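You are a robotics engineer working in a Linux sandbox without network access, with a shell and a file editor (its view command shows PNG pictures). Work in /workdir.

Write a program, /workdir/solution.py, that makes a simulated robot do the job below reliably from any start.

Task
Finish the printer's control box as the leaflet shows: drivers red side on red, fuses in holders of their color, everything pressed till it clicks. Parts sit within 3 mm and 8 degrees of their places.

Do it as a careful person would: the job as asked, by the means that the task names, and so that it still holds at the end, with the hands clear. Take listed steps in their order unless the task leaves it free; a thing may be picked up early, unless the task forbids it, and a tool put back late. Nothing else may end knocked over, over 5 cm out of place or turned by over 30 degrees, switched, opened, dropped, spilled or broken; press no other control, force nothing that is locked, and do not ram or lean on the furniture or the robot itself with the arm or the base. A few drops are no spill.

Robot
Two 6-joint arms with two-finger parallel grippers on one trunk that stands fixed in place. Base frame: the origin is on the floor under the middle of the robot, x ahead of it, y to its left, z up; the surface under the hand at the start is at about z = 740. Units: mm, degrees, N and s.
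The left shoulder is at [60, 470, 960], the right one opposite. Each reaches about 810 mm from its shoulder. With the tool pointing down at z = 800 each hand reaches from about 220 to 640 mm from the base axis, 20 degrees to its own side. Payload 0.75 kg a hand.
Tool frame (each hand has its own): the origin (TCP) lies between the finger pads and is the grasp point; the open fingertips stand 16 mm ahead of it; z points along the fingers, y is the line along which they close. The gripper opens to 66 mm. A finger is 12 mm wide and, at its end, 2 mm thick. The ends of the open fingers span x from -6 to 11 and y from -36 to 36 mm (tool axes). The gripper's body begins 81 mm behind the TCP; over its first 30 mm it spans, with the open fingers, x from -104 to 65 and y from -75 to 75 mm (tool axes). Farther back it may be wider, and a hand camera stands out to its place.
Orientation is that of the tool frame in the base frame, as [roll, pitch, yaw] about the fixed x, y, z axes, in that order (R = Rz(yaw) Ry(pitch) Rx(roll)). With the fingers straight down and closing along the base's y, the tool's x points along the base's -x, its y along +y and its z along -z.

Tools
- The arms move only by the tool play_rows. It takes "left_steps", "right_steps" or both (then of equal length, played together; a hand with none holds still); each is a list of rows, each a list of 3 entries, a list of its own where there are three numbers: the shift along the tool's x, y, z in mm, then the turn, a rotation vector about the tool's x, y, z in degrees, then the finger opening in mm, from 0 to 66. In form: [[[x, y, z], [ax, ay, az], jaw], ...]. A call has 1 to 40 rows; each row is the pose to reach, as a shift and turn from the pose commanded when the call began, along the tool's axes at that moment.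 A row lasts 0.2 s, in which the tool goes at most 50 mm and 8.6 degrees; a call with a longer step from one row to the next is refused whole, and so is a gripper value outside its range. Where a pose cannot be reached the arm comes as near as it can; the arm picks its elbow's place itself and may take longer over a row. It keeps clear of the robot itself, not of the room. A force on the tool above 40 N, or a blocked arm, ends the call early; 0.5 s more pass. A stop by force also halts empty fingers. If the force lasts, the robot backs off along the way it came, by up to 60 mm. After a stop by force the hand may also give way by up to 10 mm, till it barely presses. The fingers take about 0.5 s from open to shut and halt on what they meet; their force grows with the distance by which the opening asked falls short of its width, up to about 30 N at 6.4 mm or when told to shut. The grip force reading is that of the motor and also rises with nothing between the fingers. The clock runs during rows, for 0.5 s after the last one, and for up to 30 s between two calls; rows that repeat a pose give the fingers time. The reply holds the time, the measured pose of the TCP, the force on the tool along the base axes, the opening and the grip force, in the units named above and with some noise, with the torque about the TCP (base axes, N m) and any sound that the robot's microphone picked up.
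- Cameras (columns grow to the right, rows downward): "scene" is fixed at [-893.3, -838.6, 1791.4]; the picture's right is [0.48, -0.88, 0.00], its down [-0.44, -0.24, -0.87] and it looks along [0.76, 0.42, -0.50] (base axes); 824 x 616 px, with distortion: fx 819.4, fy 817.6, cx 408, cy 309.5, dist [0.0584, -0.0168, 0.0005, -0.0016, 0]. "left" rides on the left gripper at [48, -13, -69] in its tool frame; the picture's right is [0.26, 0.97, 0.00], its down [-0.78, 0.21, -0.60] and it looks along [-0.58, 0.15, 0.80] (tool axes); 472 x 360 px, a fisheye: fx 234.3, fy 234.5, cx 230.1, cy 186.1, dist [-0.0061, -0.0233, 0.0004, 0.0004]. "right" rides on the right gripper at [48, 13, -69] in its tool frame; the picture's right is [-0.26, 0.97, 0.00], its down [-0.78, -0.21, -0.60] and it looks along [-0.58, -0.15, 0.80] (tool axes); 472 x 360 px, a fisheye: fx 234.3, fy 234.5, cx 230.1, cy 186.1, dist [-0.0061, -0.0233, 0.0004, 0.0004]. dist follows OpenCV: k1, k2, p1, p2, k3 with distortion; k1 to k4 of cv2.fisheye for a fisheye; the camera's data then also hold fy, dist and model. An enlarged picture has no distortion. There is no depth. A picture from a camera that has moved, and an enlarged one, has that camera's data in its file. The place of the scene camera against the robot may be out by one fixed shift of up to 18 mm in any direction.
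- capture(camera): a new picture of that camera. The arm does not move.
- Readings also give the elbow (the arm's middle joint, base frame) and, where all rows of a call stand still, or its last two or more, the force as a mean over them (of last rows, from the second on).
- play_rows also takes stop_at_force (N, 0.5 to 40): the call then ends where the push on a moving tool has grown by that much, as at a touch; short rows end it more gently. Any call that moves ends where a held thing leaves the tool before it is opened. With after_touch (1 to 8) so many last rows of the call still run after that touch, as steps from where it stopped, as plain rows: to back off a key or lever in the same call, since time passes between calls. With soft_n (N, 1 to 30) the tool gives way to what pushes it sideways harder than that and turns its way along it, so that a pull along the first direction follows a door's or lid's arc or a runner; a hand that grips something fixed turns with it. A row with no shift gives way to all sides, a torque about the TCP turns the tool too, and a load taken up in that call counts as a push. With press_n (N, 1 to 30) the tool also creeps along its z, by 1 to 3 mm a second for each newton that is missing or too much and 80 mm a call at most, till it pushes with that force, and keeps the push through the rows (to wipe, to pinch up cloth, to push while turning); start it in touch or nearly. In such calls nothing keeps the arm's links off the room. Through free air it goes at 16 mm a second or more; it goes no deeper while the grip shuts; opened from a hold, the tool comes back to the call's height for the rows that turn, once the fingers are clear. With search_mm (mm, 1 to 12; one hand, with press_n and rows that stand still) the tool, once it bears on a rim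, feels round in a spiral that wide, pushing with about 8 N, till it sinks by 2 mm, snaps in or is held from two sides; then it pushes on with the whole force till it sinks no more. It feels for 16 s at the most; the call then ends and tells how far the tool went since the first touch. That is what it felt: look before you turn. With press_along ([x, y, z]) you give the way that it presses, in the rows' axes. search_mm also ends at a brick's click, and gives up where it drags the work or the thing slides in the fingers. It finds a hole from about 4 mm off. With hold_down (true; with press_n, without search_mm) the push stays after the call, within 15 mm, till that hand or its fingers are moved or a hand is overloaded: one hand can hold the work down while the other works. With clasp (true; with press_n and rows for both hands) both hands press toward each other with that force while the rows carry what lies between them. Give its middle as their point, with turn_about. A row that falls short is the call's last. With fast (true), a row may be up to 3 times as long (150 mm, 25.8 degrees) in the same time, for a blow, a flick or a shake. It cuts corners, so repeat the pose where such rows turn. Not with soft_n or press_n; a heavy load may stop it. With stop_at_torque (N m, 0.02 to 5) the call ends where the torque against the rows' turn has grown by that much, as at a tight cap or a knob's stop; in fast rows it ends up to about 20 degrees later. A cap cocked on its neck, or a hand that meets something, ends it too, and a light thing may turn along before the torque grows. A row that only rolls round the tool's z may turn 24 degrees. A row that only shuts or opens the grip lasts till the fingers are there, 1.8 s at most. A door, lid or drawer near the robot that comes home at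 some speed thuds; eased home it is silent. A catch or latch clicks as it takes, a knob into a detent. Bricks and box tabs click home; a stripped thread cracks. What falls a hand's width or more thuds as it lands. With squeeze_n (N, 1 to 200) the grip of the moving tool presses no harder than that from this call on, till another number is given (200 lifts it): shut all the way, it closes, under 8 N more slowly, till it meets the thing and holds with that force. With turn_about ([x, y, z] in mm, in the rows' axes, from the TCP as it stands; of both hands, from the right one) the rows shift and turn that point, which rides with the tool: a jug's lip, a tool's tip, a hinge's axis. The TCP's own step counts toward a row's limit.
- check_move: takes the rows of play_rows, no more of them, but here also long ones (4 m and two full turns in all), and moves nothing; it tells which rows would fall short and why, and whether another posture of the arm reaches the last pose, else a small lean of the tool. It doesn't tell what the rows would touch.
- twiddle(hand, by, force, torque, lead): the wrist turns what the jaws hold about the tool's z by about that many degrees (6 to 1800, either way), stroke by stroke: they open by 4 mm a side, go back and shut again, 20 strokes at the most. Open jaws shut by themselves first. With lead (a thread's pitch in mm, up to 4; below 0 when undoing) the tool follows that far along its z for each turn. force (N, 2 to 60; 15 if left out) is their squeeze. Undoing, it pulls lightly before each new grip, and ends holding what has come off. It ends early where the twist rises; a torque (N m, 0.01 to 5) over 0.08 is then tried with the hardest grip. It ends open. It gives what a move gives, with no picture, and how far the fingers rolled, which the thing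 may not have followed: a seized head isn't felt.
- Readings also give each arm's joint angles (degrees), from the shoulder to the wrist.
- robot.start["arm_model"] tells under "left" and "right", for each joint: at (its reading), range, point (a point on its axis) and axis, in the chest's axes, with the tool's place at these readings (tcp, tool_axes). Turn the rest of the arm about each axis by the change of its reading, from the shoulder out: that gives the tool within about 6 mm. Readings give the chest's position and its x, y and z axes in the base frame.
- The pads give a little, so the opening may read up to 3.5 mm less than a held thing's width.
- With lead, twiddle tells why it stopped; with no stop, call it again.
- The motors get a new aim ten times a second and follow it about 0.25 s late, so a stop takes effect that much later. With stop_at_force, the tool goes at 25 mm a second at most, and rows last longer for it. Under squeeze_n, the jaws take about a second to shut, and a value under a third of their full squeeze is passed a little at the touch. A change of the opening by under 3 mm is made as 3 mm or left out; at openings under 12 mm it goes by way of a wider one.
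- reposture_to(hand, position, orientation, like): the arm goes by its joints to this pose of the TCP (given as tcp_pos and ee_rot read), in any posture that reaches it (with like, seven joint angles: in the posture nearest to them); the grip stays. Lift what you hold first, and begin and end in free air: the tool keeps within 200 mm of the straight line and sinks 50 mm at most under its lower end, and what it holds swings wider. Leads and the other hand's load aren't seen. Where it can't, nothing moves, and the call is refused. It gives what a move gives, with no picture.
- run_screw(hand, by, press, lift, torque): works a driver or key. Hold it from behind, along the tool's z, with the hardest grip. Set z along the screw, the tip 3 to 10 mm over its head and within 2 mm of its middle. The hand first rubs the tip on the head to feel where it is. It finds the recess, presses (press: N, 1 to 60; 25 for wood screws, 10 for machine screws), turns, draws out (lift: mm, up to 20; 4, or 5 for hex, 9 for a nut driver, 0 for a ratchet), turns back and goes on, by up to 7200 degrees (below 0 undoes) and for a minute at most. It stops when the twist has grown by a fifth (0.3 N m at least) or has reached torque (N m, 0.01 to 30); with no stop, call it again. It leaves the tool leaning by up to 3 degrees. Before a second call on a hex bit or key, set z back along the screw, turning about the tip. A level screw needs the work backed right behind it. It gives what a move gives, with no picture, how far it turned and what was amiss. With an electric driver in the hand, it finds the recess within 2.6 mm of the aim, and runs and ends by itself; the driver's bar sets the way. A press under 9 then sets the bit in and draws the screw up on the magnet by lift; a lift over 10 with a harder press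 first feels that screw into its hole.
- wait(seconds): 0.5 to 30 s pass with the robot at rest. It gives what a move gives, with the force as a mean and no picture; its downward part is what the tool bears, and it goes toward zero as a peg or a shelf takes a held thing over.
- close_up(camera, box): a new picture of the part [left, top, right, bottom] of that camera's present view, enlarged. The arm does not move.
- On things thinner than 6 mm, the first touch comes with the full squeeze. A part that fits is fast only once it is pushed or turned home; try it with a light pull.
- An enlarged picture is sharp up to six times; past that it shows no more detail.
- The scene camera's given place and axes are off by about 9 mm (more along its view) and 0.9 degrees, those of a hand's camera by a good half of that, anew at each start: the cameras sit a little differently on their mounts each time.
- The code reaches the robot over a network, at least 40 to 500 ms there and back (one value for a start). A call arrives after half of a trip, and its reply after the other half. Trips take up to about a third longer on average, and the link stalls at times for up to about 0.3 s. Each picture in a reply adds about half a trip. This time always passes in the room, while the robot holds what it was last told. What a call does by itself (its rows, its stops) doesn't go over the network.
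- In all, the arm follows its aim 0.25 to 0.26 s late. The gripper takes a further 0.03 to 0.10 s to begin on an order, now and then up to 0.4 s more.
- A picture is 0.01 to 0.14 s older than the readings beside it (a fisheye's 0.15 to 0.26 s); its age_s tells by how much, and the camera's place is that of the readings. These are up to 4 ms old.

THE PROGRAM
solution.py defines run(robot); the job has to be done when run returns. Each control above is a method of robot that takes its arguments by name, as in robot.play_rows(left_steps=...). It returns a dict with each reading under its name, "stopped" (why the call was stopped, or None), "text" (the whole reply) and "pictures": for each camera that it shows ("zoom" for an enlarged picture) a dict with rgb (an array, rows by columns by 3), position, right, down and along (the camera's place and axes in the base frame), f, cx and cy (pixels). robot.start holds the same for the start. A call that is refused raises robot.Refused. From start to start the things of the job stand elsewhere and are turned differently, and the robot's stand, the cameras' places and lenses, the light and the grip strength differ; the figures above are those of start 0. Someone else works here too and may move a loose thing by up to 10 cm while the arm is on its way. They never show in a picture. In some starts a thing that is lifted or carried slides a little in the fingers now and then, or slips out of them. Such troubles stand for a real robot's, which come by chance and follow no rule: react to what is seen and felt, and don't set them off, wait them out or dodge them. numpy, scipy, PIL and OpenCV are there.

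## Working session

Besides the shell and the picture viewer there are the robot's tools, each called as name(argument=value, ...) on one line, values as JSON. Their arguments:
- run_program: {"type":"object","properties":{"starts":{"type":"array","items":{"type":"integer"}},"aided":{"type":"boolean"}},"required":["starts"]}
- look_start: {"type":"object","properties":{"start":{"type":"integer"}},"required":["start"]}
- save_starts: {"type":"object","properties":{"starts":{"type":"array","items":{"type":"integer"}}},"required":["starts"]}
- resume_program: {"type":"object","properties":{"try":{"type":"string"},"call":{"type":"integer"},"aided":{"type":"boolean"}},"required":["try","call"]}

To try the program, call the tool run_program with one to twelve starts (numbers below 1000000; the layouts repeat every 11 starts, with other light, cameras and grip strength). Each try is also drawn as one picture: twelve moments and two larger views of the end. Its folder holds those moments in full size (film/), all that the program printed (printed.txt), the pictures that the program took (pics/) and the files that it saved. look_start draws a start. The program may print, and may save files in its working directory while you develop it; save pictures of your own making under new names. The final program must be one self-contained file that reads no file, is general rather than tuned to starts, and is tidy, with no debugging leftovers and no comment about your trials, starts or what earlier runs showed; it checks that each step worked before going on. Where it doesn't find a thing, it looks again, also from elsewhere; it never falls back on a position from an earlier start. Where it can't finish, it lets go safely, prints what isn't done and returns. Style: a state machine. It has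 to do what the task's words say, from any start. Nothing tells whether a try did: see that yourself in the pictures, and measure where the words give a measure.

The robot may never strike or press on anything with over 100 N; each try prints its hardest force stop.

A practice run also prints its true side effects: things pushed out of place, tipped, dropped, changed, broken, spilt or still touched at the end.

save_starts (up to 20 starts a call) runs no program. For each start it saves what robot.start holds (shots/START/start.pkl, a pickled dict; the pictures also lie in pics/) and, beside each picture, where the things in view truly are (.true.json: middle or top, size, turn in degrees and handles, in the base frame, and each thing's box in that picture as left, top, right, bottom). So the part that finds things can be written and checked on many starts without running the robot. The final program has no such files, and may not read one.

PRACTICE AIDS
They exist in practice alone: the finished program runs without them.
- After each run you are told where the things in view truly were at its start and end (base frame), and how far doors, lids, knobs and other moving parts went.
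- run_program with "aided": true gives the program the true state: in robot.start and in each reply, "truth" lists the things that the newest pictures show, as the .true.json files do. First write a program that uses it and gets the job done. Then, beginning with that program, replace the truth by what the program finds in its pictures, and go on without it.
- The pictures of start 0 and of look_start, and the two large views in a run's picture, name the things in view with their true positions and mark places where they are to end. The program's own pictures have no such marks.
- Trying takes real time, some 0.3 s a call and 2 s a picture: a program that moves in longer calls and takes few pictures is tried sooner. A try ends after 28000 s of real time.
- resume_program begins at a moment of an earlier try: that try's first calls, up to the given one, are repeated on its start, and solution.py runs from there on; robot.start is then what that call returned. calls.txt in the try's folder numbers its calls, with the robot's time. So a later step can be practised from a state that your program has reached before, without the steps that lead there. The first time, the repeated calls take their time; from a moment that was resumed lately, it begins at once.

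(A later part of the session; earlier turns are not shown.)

```bash
cd /workdir; cat src/f_plan.py
```

```text
# ---------------------------------------------------------------------------------------------
# Planning: each choice is the cheapest of many candidates, checked for reach and for room
# ---------------------------------------------------------------------------------------------

STANDOFF = 45       # from where a hand looks at what it is about to grip
HOVER = 60          # and from where it looks at the spot on which it is about to set its load
EASY_REACH = 535    # from the shoulder, with the fingers straight down


@dataclass(eq=False)
class Grasp:
    hand: Hand
    thing: Thing
    use: str            # "fit", "pass", "move" or "pull"
    grip: Grip
    pose: np.ndarray
    hold: np.ndarray    # the thing's pose in the hand, once the fingers have squared it
    opening: float


def cheapest(options, more):
    """Of (cost, option) pairs, the one that is cheapest with the further costs that `more` yields for it."""
    least, best = np.inf, None
    for cost, option in sorted(options, key=lambda pair: pair[0]):
        if cost >= least:
            break
        for cost in itertools.accumulate(more(option), initial=cost):
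            if cost >= least:
                break
        else:
            least, best = cost, option
    return least, best


def crowding(hull, scene, least, ample):
    """A cost from 0 to 3 for having less than ample room; infinite under the least."""
    room = clearance(hull, scene)
    return np.inf if room < least else 3 * max(ample - room, 0) / (ample - least)


def beyond_reach(hand, point):
    return max(length((point - hand.shoulder)[:2]) - EASY_REACH, 0)


def on_table(shape, pose):
    """The pose raised or lowered till the shape just touches the table."""
    return shift(z=TABLE - carry(pose, shape.corners)[:, 2].min()) @ pose


def backed(pose, distance):
    return pose @ shift(z=-distance)


class Planner:
    def __init__(self, bench, hands):
        self.bench, self.hands = bench, hands
        self.fitter, self.helper = hands
        self.random = np.random.default_rng(0)
        self.unrest = 0.1   # how much chance counts in a choice; more after a failure

    def other(self, hand):
        return self.hands[hand is self.hands[0]]

    def chance(self):
        return self.random.uniform(0, self.unrest)

    def assign_roles(self):
        """Make that arm the fitter with which the least has to be moved about."""
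        def work(hands):
            self.fitter, self.helper = hands
            box = self.bench.box
            parts = [thing for thing in self.bench.things if thing.kind not in (BOX_KIND, RACK_KIND)]
            cost = sum(min(beyond_reach(self.taker(part.pose), part.middle) / 35, 3) for part in parts)
            if self.overreach(box.pose) > 30:
                cost += self.slide()[0] + self.grasp(self.fitter, box, "pull")[0] / 2
            return cost

        self.fitter, self.helper = min(self.hands, self.hands[::-1], key=work)

    def route(self, hand, goal):
        """A path that rises as far as is needed, crosses over, and comes down on the goal."""
        scene = self.bench.obstacles() + [TABLE_TOP] + self.other(hand).solids(without=[hand.load])

        def room(path):
            return min(clearance(hand.bulk(q), scene) for q in path)

        start, end = hand.angles, hand.joints(goal)
        at_ends = min(room([start]), room([end]), 12)
        options = []
        for back, lift in itertools.product((0, 70), (0, 25, 50, 80, 120, 170, 230)):
            low, high = (hand.joints(shift(-back, 0, lift) @ pose) for pose in (hand.pose, goal))
            low, high = np.clip((low, high), np.min((start, end, LOWEST), 0), np.max((start, end, HIGHEST), 0))
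            rising, across, sinking = hand.sweep(start, low), hand.sweep(low, high), hand.sweep(high, end)
            spare = room(across)
            if room(rising + sinking) > at_ends - 4 and spare > 3:
                options.append((spare, rising[1:] + across[1:] + sinking[1:] if back + lift else across[1:]))
                if spare > min(8 + 4 * len(across), 32):
                    break
        if not options:
            raise Trouble(f"no free way for the {hand.side} hand")
        return max(options, key=lambda option: option[0])[1]

    # Looking

    def vantage(self, hand, targets, distances, tilts, dislike=lambda pose: 0, screens=()):
        """A pose from which the hand's camera sees these points past the screens."""
        point, sight = np.mean(targets, 0), unit(np.array([-0.24, 0.05 * hand.outward, 0.95]))
        scene = self.bench.obstacles() + [TABLE_TOP, *screens]
        options = []
        for yaw, tilt, distance in self.random.uniform(*np.transpose([(-110, 110), tilts, distances]), (700, 3)):
            attitude = pointing(heading(point - hand.shoulder) + yaw, tilt)
            pose = placed(attitude, point - carry(attitude, hand.camera[:3, 3] + sight * distance))
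            options.append((hand.strain(pose) + dislike(pose) + self.chance(), pose))

        def more(pose):
            eye = carry(pose, hand.camera[:3, 3])
            hidden = cast(scene, eye, unit(targets - eye))[0] < length(targets - eye) - 2
            yield 8 * hidden.mean()
            yield crowding(hand.bulk(hand.joints(pose)), scene, 18, 40)

        return cheapest(options, more)[1]

    def watch(self, part, seated):
        """A pose from which the helper sees the fitter put a part on its seat: near, low and across."""
        fitter, helper, seat = self.fitter, self.helper, seated[:3, 3]
        low = fitter.joints(shift(z=part.kind.entry) @ seated @ inverse(fitter.hold))
        foot = carry(shift(z=4) @ seated, part.shape.points[part.shape.points[:, 2] < 4])
        foot = np.r_[foot, seat + lattice(*[(-45, -25, 25, 45)] * 2, [6])]
        own_sight = unit(seat - carry(fitter.pose_at(low), fitter.camera[:3, 3]))

        def dislike(pose):
            sight = seat - carry(pose, helper.camera[:3, 3])
            along_row = abs(unit(sight * (1, 1, 0)) @ self.bench.box.pose[:3, 0]) - 0.72
            askance = 10 * abs(along_row) if part.shape.large else 25 * max(along_row, 0)
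            parallax = 1 - abs(unit(sight) @ own_sight)
            return length(sight) / 80 - 4 * parallax + 8 * abs(unit(sight)[2] + 0.6) + askance

        screens = fitter.solids(without=[] if part.shape.large else [part]) + fitter.solids(low, [part])
        return self.vantage(helper, foot, (110 + 1.3 * part.shape.radius, 400), (20, 60), dislike, screens)

    # Gripping

    def passing(self, hand, thing, hold):
        """(cost, grasp in the thing's frame) for each way in which the fitter can take it from this hold."""
        giver = [(gripper(round(thing.kind.grips[0].width), hand.outward), inverse(hold))]
        ways = []
        for grip, spare in itertools.product(thing.kind.fitting, (16, 12, 9)):
            for pose in grip.from_above():
                grasp = Grasp(self.fitter, thing, "fit", grip, pose, inverse(pose), grip.width + spare)
                hull = np.vstack([self.fitter.hull(backed(pose, back), grasp.opening) for back in (0, 10)])
                tips = hull[:, 3] < 3
                spread = np.degrees(np.arccos(np.clip(pose[:3, 2] @ hold[2, :3], -1, 1)))
                cost = crowding(hull[tips], giver, 0.8, 2.5) + crowding(hull[~tips], giver, 8, 25)
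                if np.isfinite(cost) and spread < 155:
                    ways.append((cost + max(spread - 115, 0) / 15 + (16 - spare) / 3.5, grasp))
        return ways

    def holds(self, thing, use):
        """(cost, grip, hand pose, the same if square to the thing, skew) for each way to close on a thing."""
        if use == "fit":
            for grip in thing.kind.fitting:
                for pose in grip.from_above():
                    yield 0, grip, thing.pose @ pose, thing.pose @ pose, 0
            return
        floor = carry(thing.pose, thing.shape.corners)[:, 2].min() + 0.5
        skews = {"pull": (-10, 0, 10), "pass": range(-36, 37, 12), "move": range(-48, 49, 12)}[use]
        offsets = [(0, 0), (0, 0.5)]
        if use == "move":
            offsets += [(0, 1.3), (0, 2.2), *itertools.product((-0.2, 0.2, -0.45, 0.45), (0, 0.5, 1.3))]
        for grip in thing.kind.grips:
            line, at = thing.pose[:3, :3] @ grip.axis, shift(*carry(thing.pose, grip.centre))
            if abs(line[2]) > 0.65 or (use == "pass" and not grip.firm):
                continue
            across = unit(np.cross(line, UP)) * thing.shape.radius
            for way, tilt in itertools.product((line, -line), range(-48, 49, 8)):
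                square = turn(z=heading(way) - 90) @ turn(x=heading((length(way[:2]), way[2]))) @ pointing(0, tilt)
                square = square @ shift(z=grip.depth)
                lowest = carry(at @ square, lattice((-5, 5), (-grip.width / 2, grip.width / 2), [0]))[:, 2].min()
                skewed = [(skew, turn(z=skew) @ square) for skew in skews]
                for aside, shallow in offsets:
                    raised = shift(*aside * across + UP * (max(floor - lowest, 0) + shallow * grip.depth)) @ at
                    cost = abs(tilt) / 30 + 2 * shallow + 7 * abs(aside) + 4 * (not grip.firm)
                    for skew, pose in skewed:
                        yield cost + (skew / 12) ** 2, grip, raised @ pose, raised @ square, skew

    def grasp(self, hand, thing, use, dislike=lambda grasp: 0):
        """The best grasp of a thing by this hand for this use, as (cost, grasp)."""
        scene = self.bench.obstacles(thing) + [(thing.shape, thing.pose)]
        options = []
        for cost, grip, pose, square, skew in self.holds(thing, use):
            for spare in (14, 7) if length(carry(pose, WRIST) - hand.shoulder) < STRETCH else ():
                opening = min(grip.width + spare + min(abs(skew) / 3, 8), 66)
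                grasp = Grasp(hand, thing, use, grip, pose, inverse(square) @ thing.pose, opening)
                options.append((cost + 7 / spare + self.chance(), grasp))

        def more(grasp):
            yield hand.strain(grasp.pose) + dislike(grasp)
            pad = carry(grasp.pose, (0, -grasp.opening, -2))
            yield 0 if use != "move" or thing.shape.cast(thing.pose, pad, grasp.pose[None, :3, 1])[0] < 99 else np.inf
            yield hand.strain(backed(grasp.pose, STANDOFF)) / 2
            hull = np.vstack([hand.hull(backed(grasp.pose, back), grasp.opening) for back in (0, 8, 20, STANDOFF)])
            yield crowding(hull, scene, 0.5, 4)
            yield crowding(hull[hull[:, 3] > 3], scene + [TABLE_TOP], 6, 20)
            if use == "pass":
                yield min((cost for cost, _ in self.passing(hand, thing, grasp.hold)), default=np.inf)
            if use == "fit":
                yield self.seating(thing, grasp.hold)[0]

        return cheapest(options, more)

    def next_grasp(self, things):
        """How to go on with one of these parts: fit it, hand it over, or else bring it nearer."""
        ways = [(0, self.fitter, "fit"), (1, self.helper, "pass"), *((9, hand, "move") for hand in self.hands)]
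        least, best = np.inf, None
        for (extra, hand, use), thing in itertools.product(ways, things):
            if use == "move" and hand is self.taker(thing.pose) and not beyond_reach(hand, thing.middle):
                extra += 10
            if extra < least and (use == "move" or hand is self.taker(thing.pose)):
                cost, grasp = self.grasp(hand, thing, use)
                if cost + extra < least:
                    least, best = cost + extra, grasp
        return best

    def taker(self, pose):
        """The hand that has to pick up a part which lies so."""
        return self.fitter if pose[2, 2] > 0.9 else self.helper

    # Carrying

    def seating(self, thing, hold):
        """The best turn of a held part on the present step's seat, as (cost, pose on the box)."""
        box, seat = self.bench.box, self.bench.steps[0][1]
        options = []
        for yaw in thing.kind.turns:
            pose = box.pose @ seat @ turn(z=yaw) @ inverse(hold)
            options.append((self.fitter.strain(pose) + self.fitter.strain(shift(z=60) @ pose), seat @ turn(z=yaw)))
        return min(options, key=lambda option: option[0])

    def meeting(self, hand):
        """Where to hand a part over, low above the bare table: (giver's pose, fitter's grasp on the part)."""
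        fitter, scene = self.fitter, self.bench.obstacles()
        ways = {}
        for cost, grasp in sorted(self.passing(hand, hand.load, hand.hold), key=lambda way: -way[0]):
            both = np.r_[hand.hull(shift()), fitter.hull(hand.hold @ grasp.pose, grasp.opening)]
            ways[grasp.pose.tobytes()] = cost + self.seating(hand.load, grasp.hold)[0], grasp, both
        options, now = [], hand.angles
        bounds = np.transpose([(260, 560), (-280, 280), (-70, 70), (15, 90), (-20, 20), (0, 2), (0, 1)])
        for x, y, yaw, tilt, lean, flip, rise in self.random.uniform(*bounds, (4000, 7)):
            attitude = pointing(heading((x, y) - hand.shoulder[:2]) + yaw, tilt) @ turn(z=lean + 180 * int(flip))
            for cost, grasp, both in ways.values():
                height = max(24 - (both[:, :3] @ attitude[2, :3] - both[:, 3]).min(), 40) + 90 * rise ** 3
                cost += height / 20 + max(360 - x, 0) / 50 + self.chance()
                options.append((cost, (shift(x, y, TABLE + height) @ attitude, grasp)))

        def more(option):
            giver, taker = option[0], option[0] @ hand.hold @ option[1].pose
            yield hand.strain(giver)
            yield fitter.strain(taker) + fitter.strain(backed(taker, STANDOFF + 20)) / 2
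            yield np.abs(hand.joints(giver) - now).max() / 150
            yield crowding(np.array([[*giver[:2, 3], TABLE + 10, 0]]), scene, 15, 60)
            hulls = [fitter.bulk(fitter.joints(backed(taker, back))) for back in (0, STANDOFF + 20)]
            hulls += [hand.bulk(hand.joints(giver)), hand.hull(backed(giver, STANDOFF))]
            yield crowding(np.vstack(hulls), scene, 12, 30) + crowding(np.vstack(hulls), [TABLE_TOP], 15, 22)

        return cheapest(options, more)[1]

    def placing(self, hand):
        """The load's pose on the table in which the hand stands most upright, and clear of the table."""
        kind, shape, options = hand.load.kind, hand.load.shape, []
        for attitude, yaw in itertools.product(kind.placings or kind.rests, kind.turns):
            lying = on_table(shape, attitude @ turn(z=yaw) @ shift(*-shape.middle))
            pose = lying @ inverse(hand.hold)
            hull = hand.hull(pose, hand.width + 14)
            room = (hull[:, 2] - hull[:, 3])[hull[:, 3] > 3].min() - TABLE
            options.append((pose[2, 2] + max(1 - room / 8, 0), lying))
        return min(options, key=lambda option: option[0])[1]

    def spot(self, hand, keep_free):
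        """A hand pose that sets the load down where it can be taken well."""
        shape, lying = hand.load.shape, self.placing(hand)
        scene, options = self.bench.obstacles() + list(keep_free), []
        taker = self.taker(lying)
        for x, y, yaw in self.random.uniform((225, -520, 0), (620, 520, 360), (4000, 3)):
            pose = shift(x, y) @ turn(z=yaw) @ lying
            cost = beyond_reach(taker, pose[:3, 3]) / 12 + length(pose[:3, 3] - hand.pose[:3, 3]) / 400
            options.append((cost + max(320 - x, 0) / 80, pose))

        def more(pose):
            yield max(hand.strain(shift(z=height) @ pose @ inverse(hand.hold)) for height in (0, HOVER))
            hull = np.vstack([hand.hull(backed(pose @ inverse(hand.hold), back), hand.width + 14) for back in (0, 30)])
            under = solid_hull(shape, pose) * (1, 1, 0, 0) + (0, 0, TABLE + 3, 0)
            edge = max(215 - under[:, 0].min(), 0) / 5
            yield crowding(hull, scene, 8, 22) + crowding(under, scene, 8, 40) + edge

        pose = cheapest(options, more)[1]
        return None if pose is None else pose @ inverse(hand.hold)

    # Sliding the box

    def overreach(self, pose):
        """By how much the farthest seat of a box at this pose is beyond the fitter's easy reach."""
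        return max(beyond_reach(self.fitter, (pose @ seat)[:3, 3]) for _, seat in self.bench.steps)

    def track(self, way):
        """The box at places all along a slide."""
        box = self.bench.box
        return [(box.shape, shift(*way * share) @ box.pose) for share in np.linspace(0, 1, 2 + int(length(way) / 25))]

    def in_the_way(self, way):
        track, box = self.track(way), self.bench.box
        blockers = []
        for thing in self.bench.things:
            hull = solid_hull(thing.shape, shift(z=20) @ thing.pose)
            if thing is not box and clearance(hull, track[1:]) < min(14, clearance(hull, track[:1]) - 2):
                blockers.append(thing)
        return blockers

    def slide(self):
        """(cost, way) to slide the box: toward the fitter's shoulder, as the arm is weak to the side."""
        box, options = self.bench.box, []
        inward = unit((self.fitter.shoulder - box.middle) * (1, 1, 0))
        for veer, distance in lattice(range(-24, 25, 8), range(20, 260, 10)):
            way = carry(turn(z=veer), inward) * distance
            cost = self.overreach(shift(*way) @ box.pose) / 8 + abs(veer) / 16 + distance / 100
            if carry(shift(*way) @ box.pose, BOX.corners)[:, 0].min() > 240:
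                options.append((cost + self.chance(), way))

        def more(way):
            yield sum({RACK_KIND: np.inf, COVER_KIND: 5}.get(thing.kind, 2) for thing in self.in_the_way(way))

        return cheapest(options, more)
```

```bash
cd /workdir; sed -n 1,330p src/g_job.py
```

```text
# ---------------------------------------------------------------------------------------------
# The job, as a state machine: each state is a method that does one step and names the next
# ---------------------------------------------------------------------------------------------

SEEN = 0.44         # the least agreement at which a model counts as found in a picture
LOOSE = (3, 3, 3, 5, 5, 5)                  # how far a fit may stray, along and about each axis
FLAT = (1.5, 1.5, 0.1, 0.05, 0.05, 0.7)     # the same for a thing that can only slide
UPRIGHT = (0.1, 0.1, 3, 0.5, 0.5, 0.3)      # and for one that can only rise
TROUBLES_A_STEP = 15                        # after which a step is given up
TABLE_GRID = lattice(np.arange(185, 740, 2.5), np.arange(-620, 620, 2.5), [0]).reshape(496, -1, 3)
DECK_GRID = lattice(np.arange(-96, 96, 1.5), np.arange(-66, 66, 1.5), [0]).reshape(88, -1, 3)
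NEAR_GRID = lattice(np.arange(-72, 73, 6), np.arange(-72, 73, 6), [TABLE + 30]).reshape(25, -1, 3)
TUMBLED = [turn(*vector) for vector in Rotation.random(900, 0).as_rotvec(degrees=True)]
LOOKOUTS = [(480, 60, 15), (290, 60, 0), (300, 330, 0), (520, 330, 15)]    # x, y to the arm's side, tilt


class Job:
    def __init__(self, robot):
        self.link = Link(robot)
        self.hands = Hand(self.link, "left"), Hand(self.link, "right")
        self.bench = Bench()
        self.planner = Planner(self.bench, self.hands)
        self.calibrated = False
        self.clue = None        # where a thing was last seen that is now missed
        self.grasp = None       # the grasp under way
        self.slide = None       # by how much the box is to be slid
        self.discord = 0 * UP   # by how much the fitter and the helper differ on where the box is
        self.seat = None        # where on the box the part in the fitter's hand belongs
        self.standing = False   # whether it stood there already when it was gripped
        self.troubles = 0       # since the last step was done; each new grasp counts as half of one
        self.retries = 0        # with the same part in hand
        self.skipped = []

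    def run(self):
        state = self.wake
        while state:
            state = self.advance(state)
        undone = [kind.name for kind, _ in self.skipped + self.bench.steps]
        print(f"Not fitted: {', '.join(undone)}." if undone else "The control box is finished.")

    def advance(self, state):
        try:
            return state()
        except Trouble as trouble:
            print(f"{state.__name__}: {trouble}")
            self.troubles += 1
            self.planner.unrest = 0.1 + 0.4 * self.troubles
            if self.troubles < 2 * TROUBLES_A_STEP:
                return self.recover
            return self.finish if self.troubles < 2 * TROUBLES_A_STEP + 5 else None

    # Moving about

    @property
    def holder(self):
        """The hand that carries something."""
        return next((hand for hand in (self.planner.fitter, self.planner.helper) if hand.load), None)

    def go(self, hand, goal, jaw=66):
        """Travel to a pose, and set the fingers there if they are empty."""
        if goal is None:
            raise Trouble(f"no place for the {hand.side} hand")
        hand.play(self.planner.route(hand, goal), None if hand.load else jaw, rest=3)
        hand.settle()

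    def park(self, hand):
        if length(hand.pose[:3, 3] - hand.home[:3, 3]) > 40:
            self.go(hand, hand.home)

    def go_alone(self, hand, goal, jaw=66):
        self.park(self.planner.other(hand))
        self.go(hand, goal, jaw)

    def close_on(self, grasp, goal):
        """Go in from a little way back and shut the fingers; they must meet what was expected."""
        hand, width = grasp.hand, grasp.grip.width
        hand.line_up(backed(goal, 20), goal[:3, 2], 0.9)
        hand.glide(goal)
        short = gap(hand.pose, goal)[2]
        if short > 1:
            hand.glide(goal)
            if gap(hand.pose, goal)[2] > max(short - 0.6, 1):
                hand.relax()
        hand.grip(0)
        least, most = (0.5 * width, grasp.opening - 2) if grasp.use == "move" else (0.75 * width - 1, 1.15 * width + 2)
        if not least < hand.width < most:
            raise Trouble(f"the {hand.side} hand closed to {hand.width:.1f} mm, not {width:.1f} mm")

    def lift(self, hand):
        """Raise what was just gripped. If it stays down, the fingers have caught something fixed."""
        thing, height = hand.load, hand.pose[2, 3]
        hand.draw(35 * UP)
        if hand.pose[2, 3] < height + 10:
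            hand.relax()
            self.let_go(hand, 8)
            self.bench.add(thing)
            self.lose(thing, "does not come up")
        self.measure_hold(hand)

    def let_go(self, hand, spare=13):
        """Open the fingers clear of what they hold, and draw the hand back."""
        hand.load = None
        hand.grip(hand.width + spare)
        hand.draw(-STANDOFF * hand.pose[:3, 2])

    # Looking

    def screens(self, hand, *without):
        return self.bench.scene(*without) + [STAND, FAR_END] + self.planner.other(hand).solids(without=without)

    def missing(self):
        return self.bench.missing(*{hand.load for hand in self.hands if hand.load})

    def identify(self, view, thing, slack):
        """The best pose for a thing near its present one, at rest or leaning, and how well that agrees."""
        shape, others = thing.shape, [] if thing.kind is BOX_KIND else self.bench.scene(thing)

        def room(pose):
            return clearance(solid_hull(shape, pose), others) if others else np.inf

        def guesses(attitudes, count):
            return [pose for guess in likely_poses(shape, view, thing.middle, slack, attitudes, count)
                    for pose in landings(shape, guess, view.eye, others)
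                    if room(pose) > -4.5 and view.exposure(shape, pose) > 0.4]

        def judged(poses, spread, doubt=0.0):
            if not poses:
                return thing.pose, 0
            pose, score = recognise(shape, view, poses, spread)
            sunk = min(room(pose), clearance(solid_hull(shape, pose), [TABLE_TOP])) < -4.5
            return pose, 0 if sunk and not shape.large else score * min(2 * view.exposure(shape, pose), 1) - doubt

        if shape.large:
            spread = LOOSE if self.calibrated else np.multiply(LOOSE, (4, 4, 4, 1, 1, 1))
            pose = judged(guesses(thing.kind.attitudes, 4), spread)[0]
            return judged([pose, pose @ turn(z=180)], spread)
        found = [judged(guesses(thing.kind.attitudes, 8), LOOSE)]
        if found[0][1] < SEEN + 0.3 and room(thing.pose) < slack:
            leaning = [pose for pose in guesses(TUMBLED, 14) if room(pose) < 3]
            found.append(judged(leaning, (3, 3, 3, 12, 12, 12), 0.04))
        pose, score = max(found, key=lambda one: one[1])
        return thing.kind.right_way(pose, [view], 0) if score > SEEN else pose, score

    def examine(self, hand, thing):
        """Take a close look at a likely place, and note the thing if it is there."""
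        size = thing.shape.radius
        view = hand.close_up(thing.middle, 1.3 * size + 12, self.screens(hand))
        thing.pose, score = self.identify(view, thing, 0.4 * size + 6)
        if score > SEEN:
            self.bench.add(thing)

    def scan_table(self, hand, kinds):
        """Take an overview, and examine each patch that has the colours of something missing."""
        overview = hand.overview()
        for kind in kinds:
            shape = self.bench.assembly() if kind is BOX_KIND else kind.shape
            grid = TABLE_GRID + (0, 0, TABLE + shape.middle[2])
            known = cast(self.screens(hand), overview.eye, unit(grid - overview.eye).reshape(-1, 3))[0] < 900
            bare = cv2.dilate(known.reshape(grid.shape[:2]).astype(np.uint8), np.ones((5, 5))) == 0
            evidence = overview.evidence(grid)[[PAINT[paint] for paint in self.bench.paints(kind)]].max(0)
            evidence *= (bare | (kind is COVER_KIND)) & (length(grid - overview.eye) < 400 + 2 * shape.radius)
            for point in peaks(evidence, grid, shape.radius, 1 if shape.large else 4 if kind is DRIVER_KIND else 2):
                if kind not in self.missing():
                    break
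                thing, viewer = Thing(kind, shift(*point - shape.middle), shape), hand
                if shape.large:
                    rough = likely_poses(shape, overview, point, 0.7 * shape.radius, kind.attitudes, 1)[0]
                    thing.pose = landings(shape, rough, overview.eye, [])[0]
                    viewer, pose = self.best_lookout(thing.top)
                    self.go_alone(viewer, pose)
                self.examine(viewer, thing)

    def scan_box(self, hand, kinds):
        """Look for small parts that have fallen into the box or onto it."""
        box = self.bench.box
        view = self.inspect(hand, box).behind(box.shape, box.pose)
        grid = carry(box.pose, DECK_GRID + (0, 0, self.bench.deck + 7))
        for kind in kinds:
            evidence = view.evidence(grid)[[PAINT[paint] for paint in kind.paints]].max(0)
            for point in peaks(evidence, grid, kind.shape.radius, 5):
                if kind in self.missing():
                    self.examine(hand, Thing(kind, shift(*point - kind.shape.middle), kind.shape))

    def lookouts(self, hand):
        return [shift(x, y * hand.outward, TABLE + 250) @ pointing(0, tilt) for x, y, tilt in LOOKOUTS]

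    def lookouts_on(self, targets):
        """For each hand, the free and nearer first, a pose from which it looks down on these points, or None."""
        span = length(np.ptp(targets, axis=0))
        for hand in sorted(self.hands, key=lambda hand: (bool(hand.load), length(targets.mean(0) - hand.shoulder))):
            yield hand, self.planner.vantage(hand, targets, (140 + span, 220 + span), (-10, 45), lambda p: 8 * p[2, 2])

    def best_lookout(self, targets):
        return next((pair for pair in self.lookouts_on(targets) if pair[1] is not None), (self.hands[0], None))

    def search_plan(self, small):
        """(scan, hand, pose) for each look: where the thing was last, all over the table, then from other sides."""
        around, box = lattice((-35, 35), (-35, 35), [TABLE + 60]), self.bench.box
        if self.clue is not None:
            looks = [(self.scan_table, around + self.clue * (1, 1, 0))]
            if small and box:
                looks.insert(int(length((self.clue - box.middle)[:2]) > 100), (self.scan_box, box.top))
            for pair in zip(*(self.lookouts_on(targets) for _, targets in looks)):
                yield from ((scan, *lookout) for (scan, _), lookout in zip(looks, pair))
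        yield from ((self.scan_table, hand, pose) for hand in self.hands[::-1] for pose in self.lookouts(hand))
        for point in lattice((620, 420, 270), (0, -230, 230, -450, 450), [0]):
            yield self.scan_table, *self.best_lookout(around + point)

    def lose(self, thing, reason):
        """Give up where a thing was believed to be, so that it is looked for anew."""
        self.bench.miss(thing)
        self.clue = thing.middle
        raise Trouble(f"the {thing.kind.name} {reason}")

    def look_out(self, hand, point):
        """Before the hand goes down on a place, see that nothing large has been moved there."""
        load = [(hand.load.shape, hand.pose @ hand.hold)] if hand.load else []
        evidence = hand.overview(self.screens(hand) + load).evidence(NEAR_GRID + point * (1, 1, 0))
        for thing in self.bench.all(COVER_KIND) + self.bench.all(BOX_KIND):
            lead = evidence[PAINT[self.bench.paints(thing.kind)[0]]] - evidence[PAINT["black"]].clip(0)
            if cv2.erode(lead, np.ones((3, 3))).max() > 0.5:
                self.lose(thing, "has come in the way")

    def inspect(self, hand, thing, slack=10):
        """Measure anew where a thing lies; it may have been moved, or have fallen over. Gives the view."""
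        shape, kind = thing.shape, thing.kind
        view = hand.close_up(thing.middle, shape.radius + slack + 3, self.screens(hand, thing))
        known, swing = (levelled(thing.pose), 0.5) if kind is BOX_KIND else (thing.pose, 4)
        pose, score = follow(shape, known, view, slack, swing)
        as_expected = length(gap(known, pose)) < 6 if shape.large else self.bench.seat_under(kind, pose) is not None
        pose, score = kind.right_way(pose, [view]), score + (0.15 if as_expected else 0.03)
        if score < SEEN + 0.27 * (not shape.large):
            pose, score = max((pose, score), self.identify(view, thing, slack), key=lambda found: found[1])
        if score < SEEN:
            self.lose(thing, "is not where it was")
        thing.pose = pose
        return view

    def measure_hold(self, hand):
        """See how the load sits in the fingers."""
        shape, pose = hand.load.shape, hand.pose @ hand.hold
        view = hand.close_up(carry(pose, shape.middle), shape.radius + 9, self.screens(hand))
        swings = [hand.pose @ turn(y=pitch) @ turn(z=yaw) @ hand.hold
                  for pitch in range(-40, 41, 10) for yaw in (0, -15, 15)]
        if shape.large:
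            swings = [turn(z=yaw) @ pose for yaw in range(-36, 37, 6)]
        pose, score = follow(shape, pose, view, 6 + shape.radius / 15, 4, swings)
        if score > SEEN - 0.1:
            hand.hold = inverse(hand.pose) @ hand.load.kind.right_way(pose, [view])

    def sight_part(self, part):
        """Find the box in both hands' pictures, and then a small part in the two together."""
        box = self.bench.box
        centre = (part.pose[:3, 3] + (box.pose @ self.seat)[:3, 3]) / 2
        views = [hand.close_up(centre, 75 if part.kind is KNOB_KIND else 48, self.screens(hand, box, part))
                 for hand in (self.planner.fitter, self.planner.helper)]
        own, other = (view.behind(part.shape, part.pose) for view in views)
        seen, seen_score = follow(box.shape, levelled(shift(*-self.discord) @ box.pose), other, 8, 0.5)
        pose, score = follow(box.shape, levelled(shift(*self.discord) @ seen), own, 6, 0.5)
        if min(score, seen_score) < SEEN - 0.12:
            raise Trouble("the box can't be made out")
        box.pose, self.discord = pose, 0.6 * (pose - seen)[:3, 3]
        views[1].move(pose @ inverse(seen))
        guesses = [shift(*aside) @ part.pose for aside in 2.5 * np.r_[np.eye(3), -np.eye(3)]]
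        views = [view.behind(box.shape, box.pose) for view in views]
        pose, score = best_fit(part.shape, part.pose, guesses, views, LOOSE)
        return pose if self.link.clicked else part.kind.right_way(pose, views), score

    def sight_cover(self, cover):
        """The cover hides most of the box, so the helper alone watches both, from where it saw all of the box."""
        helper, box = self.planner.helper, self.bench.box
        view = helper.close_up((cover.middle + box.middle) / 2, 140, self.screens(helper, box, cover))
        pose, score = follow(cover.shape, cover.pose, view, 8, 2)
        box.pose = fit(box.shape, box.pose, [view.behind(cover.shape, pose)], FLAT, (3, 2, 1.2, 1.2))[0]
        return pose, score

    def measure_seating(self, part):
        """See where a part is that is held over its seat or stands on it. Gives its shift and turn from there."""
        fitter = self.planner.fitter
        if part is fitter.load:
            part.pose = fitter.pose @ fitter.hold
        pose, score = self.sight_cover(part) if part.kind is COVER_KIND else self.sight_part(part)
        if score < SEEN - 0.15:
            raise Trouble(f"the {part.kind.name} can't be made out")
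        part.pose = pose
        if part is fitter.load:
            fitter.hold = inverse(fitter.pose) @ pose
        miss = gap(self.bench.box.pose @ self.seat, pose)
        if pose[2, 2] < 0 or (abs(miss[5]) > 90 and part.kind is DRIVER_KIND):
            raise Trouble(f"the {part.kind.name} is the wrong way round")
        return miss * (1, 1, 1, 1, 1, part.kind is not KNOB_KIND)

    # States

    def wake(self):
        """Find out where the cameras sit on the hands."""
        for hand in self.hands:
            hand.settle()
        for hand in self.hands:
            for pose in self.lookouts(hand)[::-1]:
                self.go_alone(hand, pose)
                if hand.calibrate_camera():
                    break
        return self.search

    def search(self):
        """Look for what is missing, the large things first."""
        small = [RACK_KIND, KNOB_KIND, *FUSE_KINDS.values(), DRIVER_KIND]
        for group in ([BOX_KIND], [COVER_KIND], small) if self.calibrated else ([BOX_KIND],):
            for scan, hand, pose in self.search_plan(group is small):
                wanted = [kind for kind in group if kind in self.missing()]
                if set(wanted) <= {RACK_KIND}:
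                    break
                hampered = hand.load and (group is small or hand.load.shape.large)
                if pose is not None and not hampered:
                    self.go_alone(hand, pose)
                    scan(hand, wanted)
        if self.bench.box and not self.calibrated:
            return self.calibrate
        if not self.bench.box or not self.parts():
            self.troubles += 3
            print(f"Not found: {', '.join(kind.name for kind in self.missing())}.")
        else:
            self.clue = None
        return self.choose

    def calibrate(self):
        """Look at the box from several sides with each hand, and learn from that how the arms err."""
        box, sightings, misfits = self.bench.box, [], []
        for hand in sorted(self.hands, key=lambda hand: length(box.middle - hand.shoulder)):
```

```bash
cd /workdir; sed -n 330,623p src/g_job.py
```

```text
        for hand in sorted(self.hands, key=lambda hand: length(box.middle - hand.shoulder)):
            visited, wanted = [], len(sightings) + 4

            def sameness(pose):
                return -min([length(hand.joints(pose) - q) for q in visited] + [110]) / 15

            while len(sightings) < wanted and len(visited) < 7:
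                self.go_alone(hand, self.planner.vantage(hand, box.top, (230, 400), (-10, 42), sameness))
                visited.append(hand.angles)
                view = hand.close_up(box.middle, box.shape.radius + 30, self.screens(hand, box))
                pose, score = follow(box.shape, box.pose, view, 45)
                if score > SEEN - 0.05:
                    sightings.append((hand, hand.angles, inverse(hand.pose) @ pose))
                    box.pose, misfits = calibrate_arms(self.hands, sightings)
        agreed = Counter(sighting[0] for sighting, misfit in zip(sightings, misfits) if misfit < 5)
        self.calibrated = all(agreed[hand] >= 3 for hand in self.hands)
        if not self.calibrated:
            self.bench.miss(box)
            raise Trouble("the sightings of the box don't agree")
        return self.search

    def choose(self):
        """Decide how to go on."""
        bench = self.bench
        if bench.steps and self.troubles > TROUBLES_A_STEP:
            self.skipped.append(bench.steps.pop(0))
            self.troubles = 0
        self.link.popped &= bool(bench.fitted)
        if self.link.popped and bench.box:
            return self.audit
        if not bench.steps or (self.skipped and bench.steps[0][0] in (COVER_KIND, KNOB_KIND)):
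            return self.finish
        if not self.calibrated or not bench.box or not self.parts() or self.clue is not None:
            return self.search
        if self.holder is None:
            self.retries = 0
            return self.plan
        self.retries += 1
        if self.holder.load in self.parts() and self.grasp.use != "move":
            if self.holder is self.planner.fitter and self.retries <= 3:
                return self.offer
            if self.holder is self.planner.helper and self.retries <= 1:
                return self.hand_over
        return self.set_down

    def audit(self):
        """A catch was heard to let go: find the fitted part that is no longer home, if there is one."""
        bench, box = self.bench, self.bench.box
        hand, pose = self.best_lookout(box.top)
        self.go_alone(hand, pose)
        self.inspect(hand, box, 25)
        self.link.popped = False
        lifts = []
        for step in bench.fitted:
            (kind, seat), rest = step, bench.assembly(step)
            if bench.closed and kind not in (COVER_KIND, KNOB_KIND):
                continue
            view = hand.close_up((box.pose @ seat)[:3, 3], kind.shape.radius + 30, self.screens(hand, box))
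            pose = follow(rest, box.pose, view.behind(kind.shape, box.pose @ seat), 4, 0.5)[0]
            guesses = [pose @ seat @ shift(z=kind.snug + z) for z in (0, 2)]
            found, score = best_fit(kind.shape, pose @ seat, guesses, [view.behind(rest, pose)], UPRIGHT)
            lifts.append((gap(pose @ seat, found)[2] / kind.snug + 25 * max(SEEN - 0.05 - score, 0), step))
        lift, (kind, seat) = worst = max(lifts, key=lambda pair: pair[0])
        if lift > 0.5:
            bench.unfit(worst[1])
            bench.add(Thing(kind, box.pose @ seat @ shift(z=kind.snug), kind.shape))
            raise Trouble(f"a {kind.name} has come loose")
        return self.choose

    def parts(self):
        """The parts, lying or held, that would do for the present step."""
        things = self.bench.things + [hand.load for hand in self.hands if hand.load]
        return [thing for thing in things if thing.kind in [kind for kind, _ in self.bench.steps[:1]]]

    def plan(self):
        """Decide what to take hold of: the box if it is out of reach, what is in its way, or the next part."""
        planner, box = self.planner, self.bench.box
        parts = [part for part in self.parts() if part.middle[2] > TABLE + BOARD_TOP] or self.parts()
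        self.troubles += 0.5
        if self.grasp is None:
            planner.assign_roles()
        self.slide = planner.slide()[1] if planner.overreach(box.pose) > 30 else None
        if self.slide is None:
            self.grasp = planner.next_grasp(parts)
        elif blockers := planner.in_the_way(self.slide):
            options = [planner.grasp(hand, thing, "move") for hand in self.hands for thing in blockers]
            self.grasp = min(options, key=lambda option: option[0])[1]
        else:
            self.grasp = planner.grasp(planner.fitter, box, "pull", self.leverage)[1]
        if self.grasp is None:
            self.lose(parts[0], "can't be got at")
        return self.pick

    def leverage(self, grasp):
        """A handle that is off the line through the box's middle would twist the box."""
        if grasp.use != "pull":
            return 0
        return abs(np.cross(grasp.pose[:3, 3] - grasp.thing.middle, unit(self.slide))[2]) / 6

    def pick(self):
        """Look at the thing from close by, and grip it."""
        hand, thing, use = self.grasp.hand, self.grasp.thing, self.grasp.use

        def detour(grasp):
            way = gap(hand.pose, backed(grasp.pose, STANDOFF))
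            return min(length(way[:3]) / 10 + length(way[3:]) / 8, 4)

        self.go_alone(hand, backed(self.grasp.pose, STANDOFF), self.grasp.opening)
        self.inspect(hand, thing)
        self.look_out(hand, self.grasp.pose[:3, 3])
        grasp = self.planner.grasp(hand, thing, use, lambda grasp: detour(grasp) + self.leverage(grasp))[1]
        if grasp is None:
            raise Trouble(f"the {thing.kind.name} can't be gripped as it lies")
        if detour(grasp) >= 4:
            self.go(hand, backed(grasp.pose, STANDOFF), grasp.opening)
        self.grasp, hand.jaw = grasp, grasp.opening
        self.close_on(grasp, grasp.pose)
        hold = inverse(hand.pose) @ grasp.pose @ grasp.hold
        hand.hold = shift(y=-carry(hold, grasp.grip.centre)[1]) @ hold
        if use == "pull":
            return self.pull
        self.bench.things.remove(thing)
        hand.load, hand.held_width = thing, hand.width
        if use != "fit" or self.bench.seat_under(thing.kind, thing.pose) is None:
            self.lift(hand)
        return {"fit": self.offer, "pass": self.hand_over, "move": self.set_down}[use]

    def pull(self):
        """Slide the box over the table."""
        hand, box = self.planner.fitter, self.bench.box
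        hand.draw(self.slide, force=12)
        hand.relax()
        box.pose = hand.pose @ hand.hold
        self.let_go(hand, self.grasp.opening - hand.width)
        self.inspect(hand, box, 25)
        return self.choose

    def set_down(self):
        """Put the load on a free spot, from where it can be taken well."""
        hand = self.holder
        thing = hand.load
        goal = self.planner.spot(hand, () if self.slide is None else self.planner.track(self.slide))
        self.go_alone(hand, None if goal is None else shift(z=HOVER) @ goal)
        self.measure_hold(hand)
        self.look_out(hand, goal[:3, 3])
        goal = on_table(thing.shape, goal @ hand.hold) @ inverse(hand.hold)
        hand.line_up(shift(z=12) @ goal, -UP, 2, 2)
        hand.glide(shift(z=-1.5) @ goal, 3)
        hand.relax()
        thing.pose = hand.pose @ hand.hold
        self.bench.add(thing)
        self.let_go(hand)
        self.inspect(hand, thing, 15)
        return self.choose

    def hand_over(self):
        """The helper holds the part out, and the fitter takes it by its top."""
        fitter, helper = self.planner.fitter, self.planner.helper
        part, meeting = helper.load, self.planner.meeting(helper)
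        if meeting is None:
            raise Trouble(f"the {part.kind.name} can't be handed over as it is held")
        giver, grasp = meeting
        self.go_alone(helper, giver)
        self.go(fitter, backed(helper.pose @ helper.hold @ grasp.pose, STANDOFF), grasp.opening)
        pose = helper.pose @ helper.hold
        view = fitter.close_up(carry(pose, part.shape.middle), part.shape.radius + 14, self.screens(fitter, part))
        pose, score = follow(part.shape, pose, view, 10)
        if score < SEEN - 0.1:
            raise Trouble(f"the fitter can't make out the {part.kind.name}")
        self.close_on(grasp, pose @ grasp.pose)
        hold = inverse(fitter.pose) @ pose
        fitter.load, fitter.held_width = part, fitter.width
        fitter.hold = shift(y=-carry(hold, grasp.grip.centre)[1]) @ hold
        self.let_go(helper, 10)
        self.measure_hold(fitter)
        self.retries = 0
        return self.offer if carry(fitter.hold, grasp.grip.centre)[2] < 1.5 else self.set_down

    def offer(self):
        """Bring the part over its seat, and the helper's camera beside it."""
        planner, box = self.planner, self.bench.box
        fitter, helper, part = planner.fitter, planner.helper, planner.fitter.load
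        part.pose = fitter.pose @ fitter.hold
        self.seat = self.bench.seat_under(part.kind, part.pose)
        self.standing, self.link.clicked = self.seat is not None, False
        if not self.standing:
            cost, self.seat = planner.seating(part, fitter.hold)
            if not np.isfinite(cost):
                raise Trouble(f"the {part.kind.name} can't reach its seat as it is held")
            lift = max(SHAFT_TOP + 18 - self.seat[2, 3], 85 * part.shape.large)
            self.go_alone(fitter, shift(z=lift) @ box.pose @ self.seat @ inverse(fitter.hold))
        self.go(helper, planner.watch(part, box.pose @ self.seat))
        if not (self.standing and part.shape.large):
            self.inspect(helper, box, 12)
        return self.align

    def align(self):
        """Line the part up just above its seat, and lower it in; lift it again if it doesn't go."""
        fitter, box, part = self.planner.fitter, self.bench.box, self.planner.fitter.load
        kind = part.kind
        if self.standing:
            if self.stays_in(self.measure_seating(part)):
                return self.press
            self.standing = False
        elif kind is COVER_KIND:
            self.measure_seating(part)
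        for attempt in range(9):
            goal = box.pose @ shift(z=kind.entry + (3 if attempt else 11)) @ self.seat @ inverse(fitter.hold)
            fitter.line_up(goal, -UP, 0.6 * kind.play if attempt else 2.5)
            miss = self.measure_seating(part)
            off = length(miss[:2]) + np.radians(abs(miss[5])) * min(part.shape.radius, 60) * 0.5
            if off < 0.85 * kind.play and length(miss[3:5]) < 2.5 and miss[2] < kind.entry + 7 and self.enter(miss[2]):
                return self.press
        raise Trouble(f"the {kind.name} can't be lined up")

    def enter(self, height):
        """Lower the part by feel, and wiggle it if it catches on the rim. Tells whether it is in."""
        fitter, box, part = self.planner.fitter, self.bench.box, self.planner.fitter.load
        snug = part.kind.snug
        fitter.glide(shift(z=snug - 1.2 - height) @ fitter.pose, 2)
        miss = self.measure_seating(part)
        if miss[2] > snug + 1 and length(miss[:2]) < 2 * part.kind.play:
            start, (x, y) = fitter.angles, (box.pose @ self.seat)[:3, :2].T
            floor = fitter.pose[2, 3] + snug - 0.3 - miss[2]
            for way in (-unit(miss[0] * x + miss[1] * y), x, -x, y, -y):
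                fitter.push(start, 6, 1.5 * way)
                if fitter.pose[2, 3] < floor:
                    break
            fitter.relax()
            miss = self.measure_seating(part)
        return self.stays_in(miss)

    def stays_in(self, miss):
        """Leave the part where it is if it has gone in as far as its catch, or else lift it off."""
        fitter, kind = self.planner.fitter, self.planner.fitter.load.kind
        inside = self.link.clicked or (miss[2] < kind.snug + 1.2 and length(miss[:2]) < kind.play + 0.5)
        if not inside:
            fitter.draw(15 * UP)
        return inside

    def press(self):
        """Press harder and harder till it clicks."""
        fitter, part = self.planner.fitter, self.planner.fitter.load
        start = fitter.angles
        for force in (10, 16, 22, 28, 33, 38):
            fitter.push(start, force)
            if self.link.clicked:
                break
        fitter.relax()
        if not self.link.clicked and not self.standing:
            raise Trouble(f"the {part.kind.name} did not click")
        return self.release

    def release(self):
        """Let go, and see that the part has stayed home; from then on it belongs to the box."""
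        fitter, bench, part = self.planner.fitter, self.bench, self.planner.fitter.load
        part.pose = bench.box.pose @ self.seat
        bench.add(part)
        self.let_go(fitter)
        height = self.measure_seating(part)[2]
        if height > 0.55 * part.kind.snug + 1.3 * self.link.clicked:
            raise Trouble(f"the {part.kind.name} stands {height:.1f} mm above its seat")
        bench.fit(part)
        self.troubles, self.planner.unrest = 0, 0.1
        return self.choose

    def recover(self):
        """After a trouble: see what the hands still hold, get them clear, and go on from there."""
        self.link.call("wait", seconds=1.0)
        for hand in self.hands:
            if hand.slipped:
                self.clue, hand.load = carry(hand.pose @ hand.hold, hand.load.shape.middle), None
        if all(hand.load for hand in self.hands):
            self.planner.helper.load = None
        for hand in self.hands:
            if hand.load is None and hand.jaw == 0 and hand.width > 1:
                self.let_go(hand)
            elif clearance(hand.bulk(hand.angles), self.bench.obstacles() + [TABLE_TOP]) < 12:
                hand.draw(30 * UP)
            hand.settle()
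        if self.holder:
            self.measure_hold(self.holder)
        return self.choose

    def finish(self):
        """Put down what is still held, and take the hands away."""
        if self.holder:
            self.set_down()
        for hand in self.hands:
            self.park(hand)


def run(robot):
    Job(robot).run()
```

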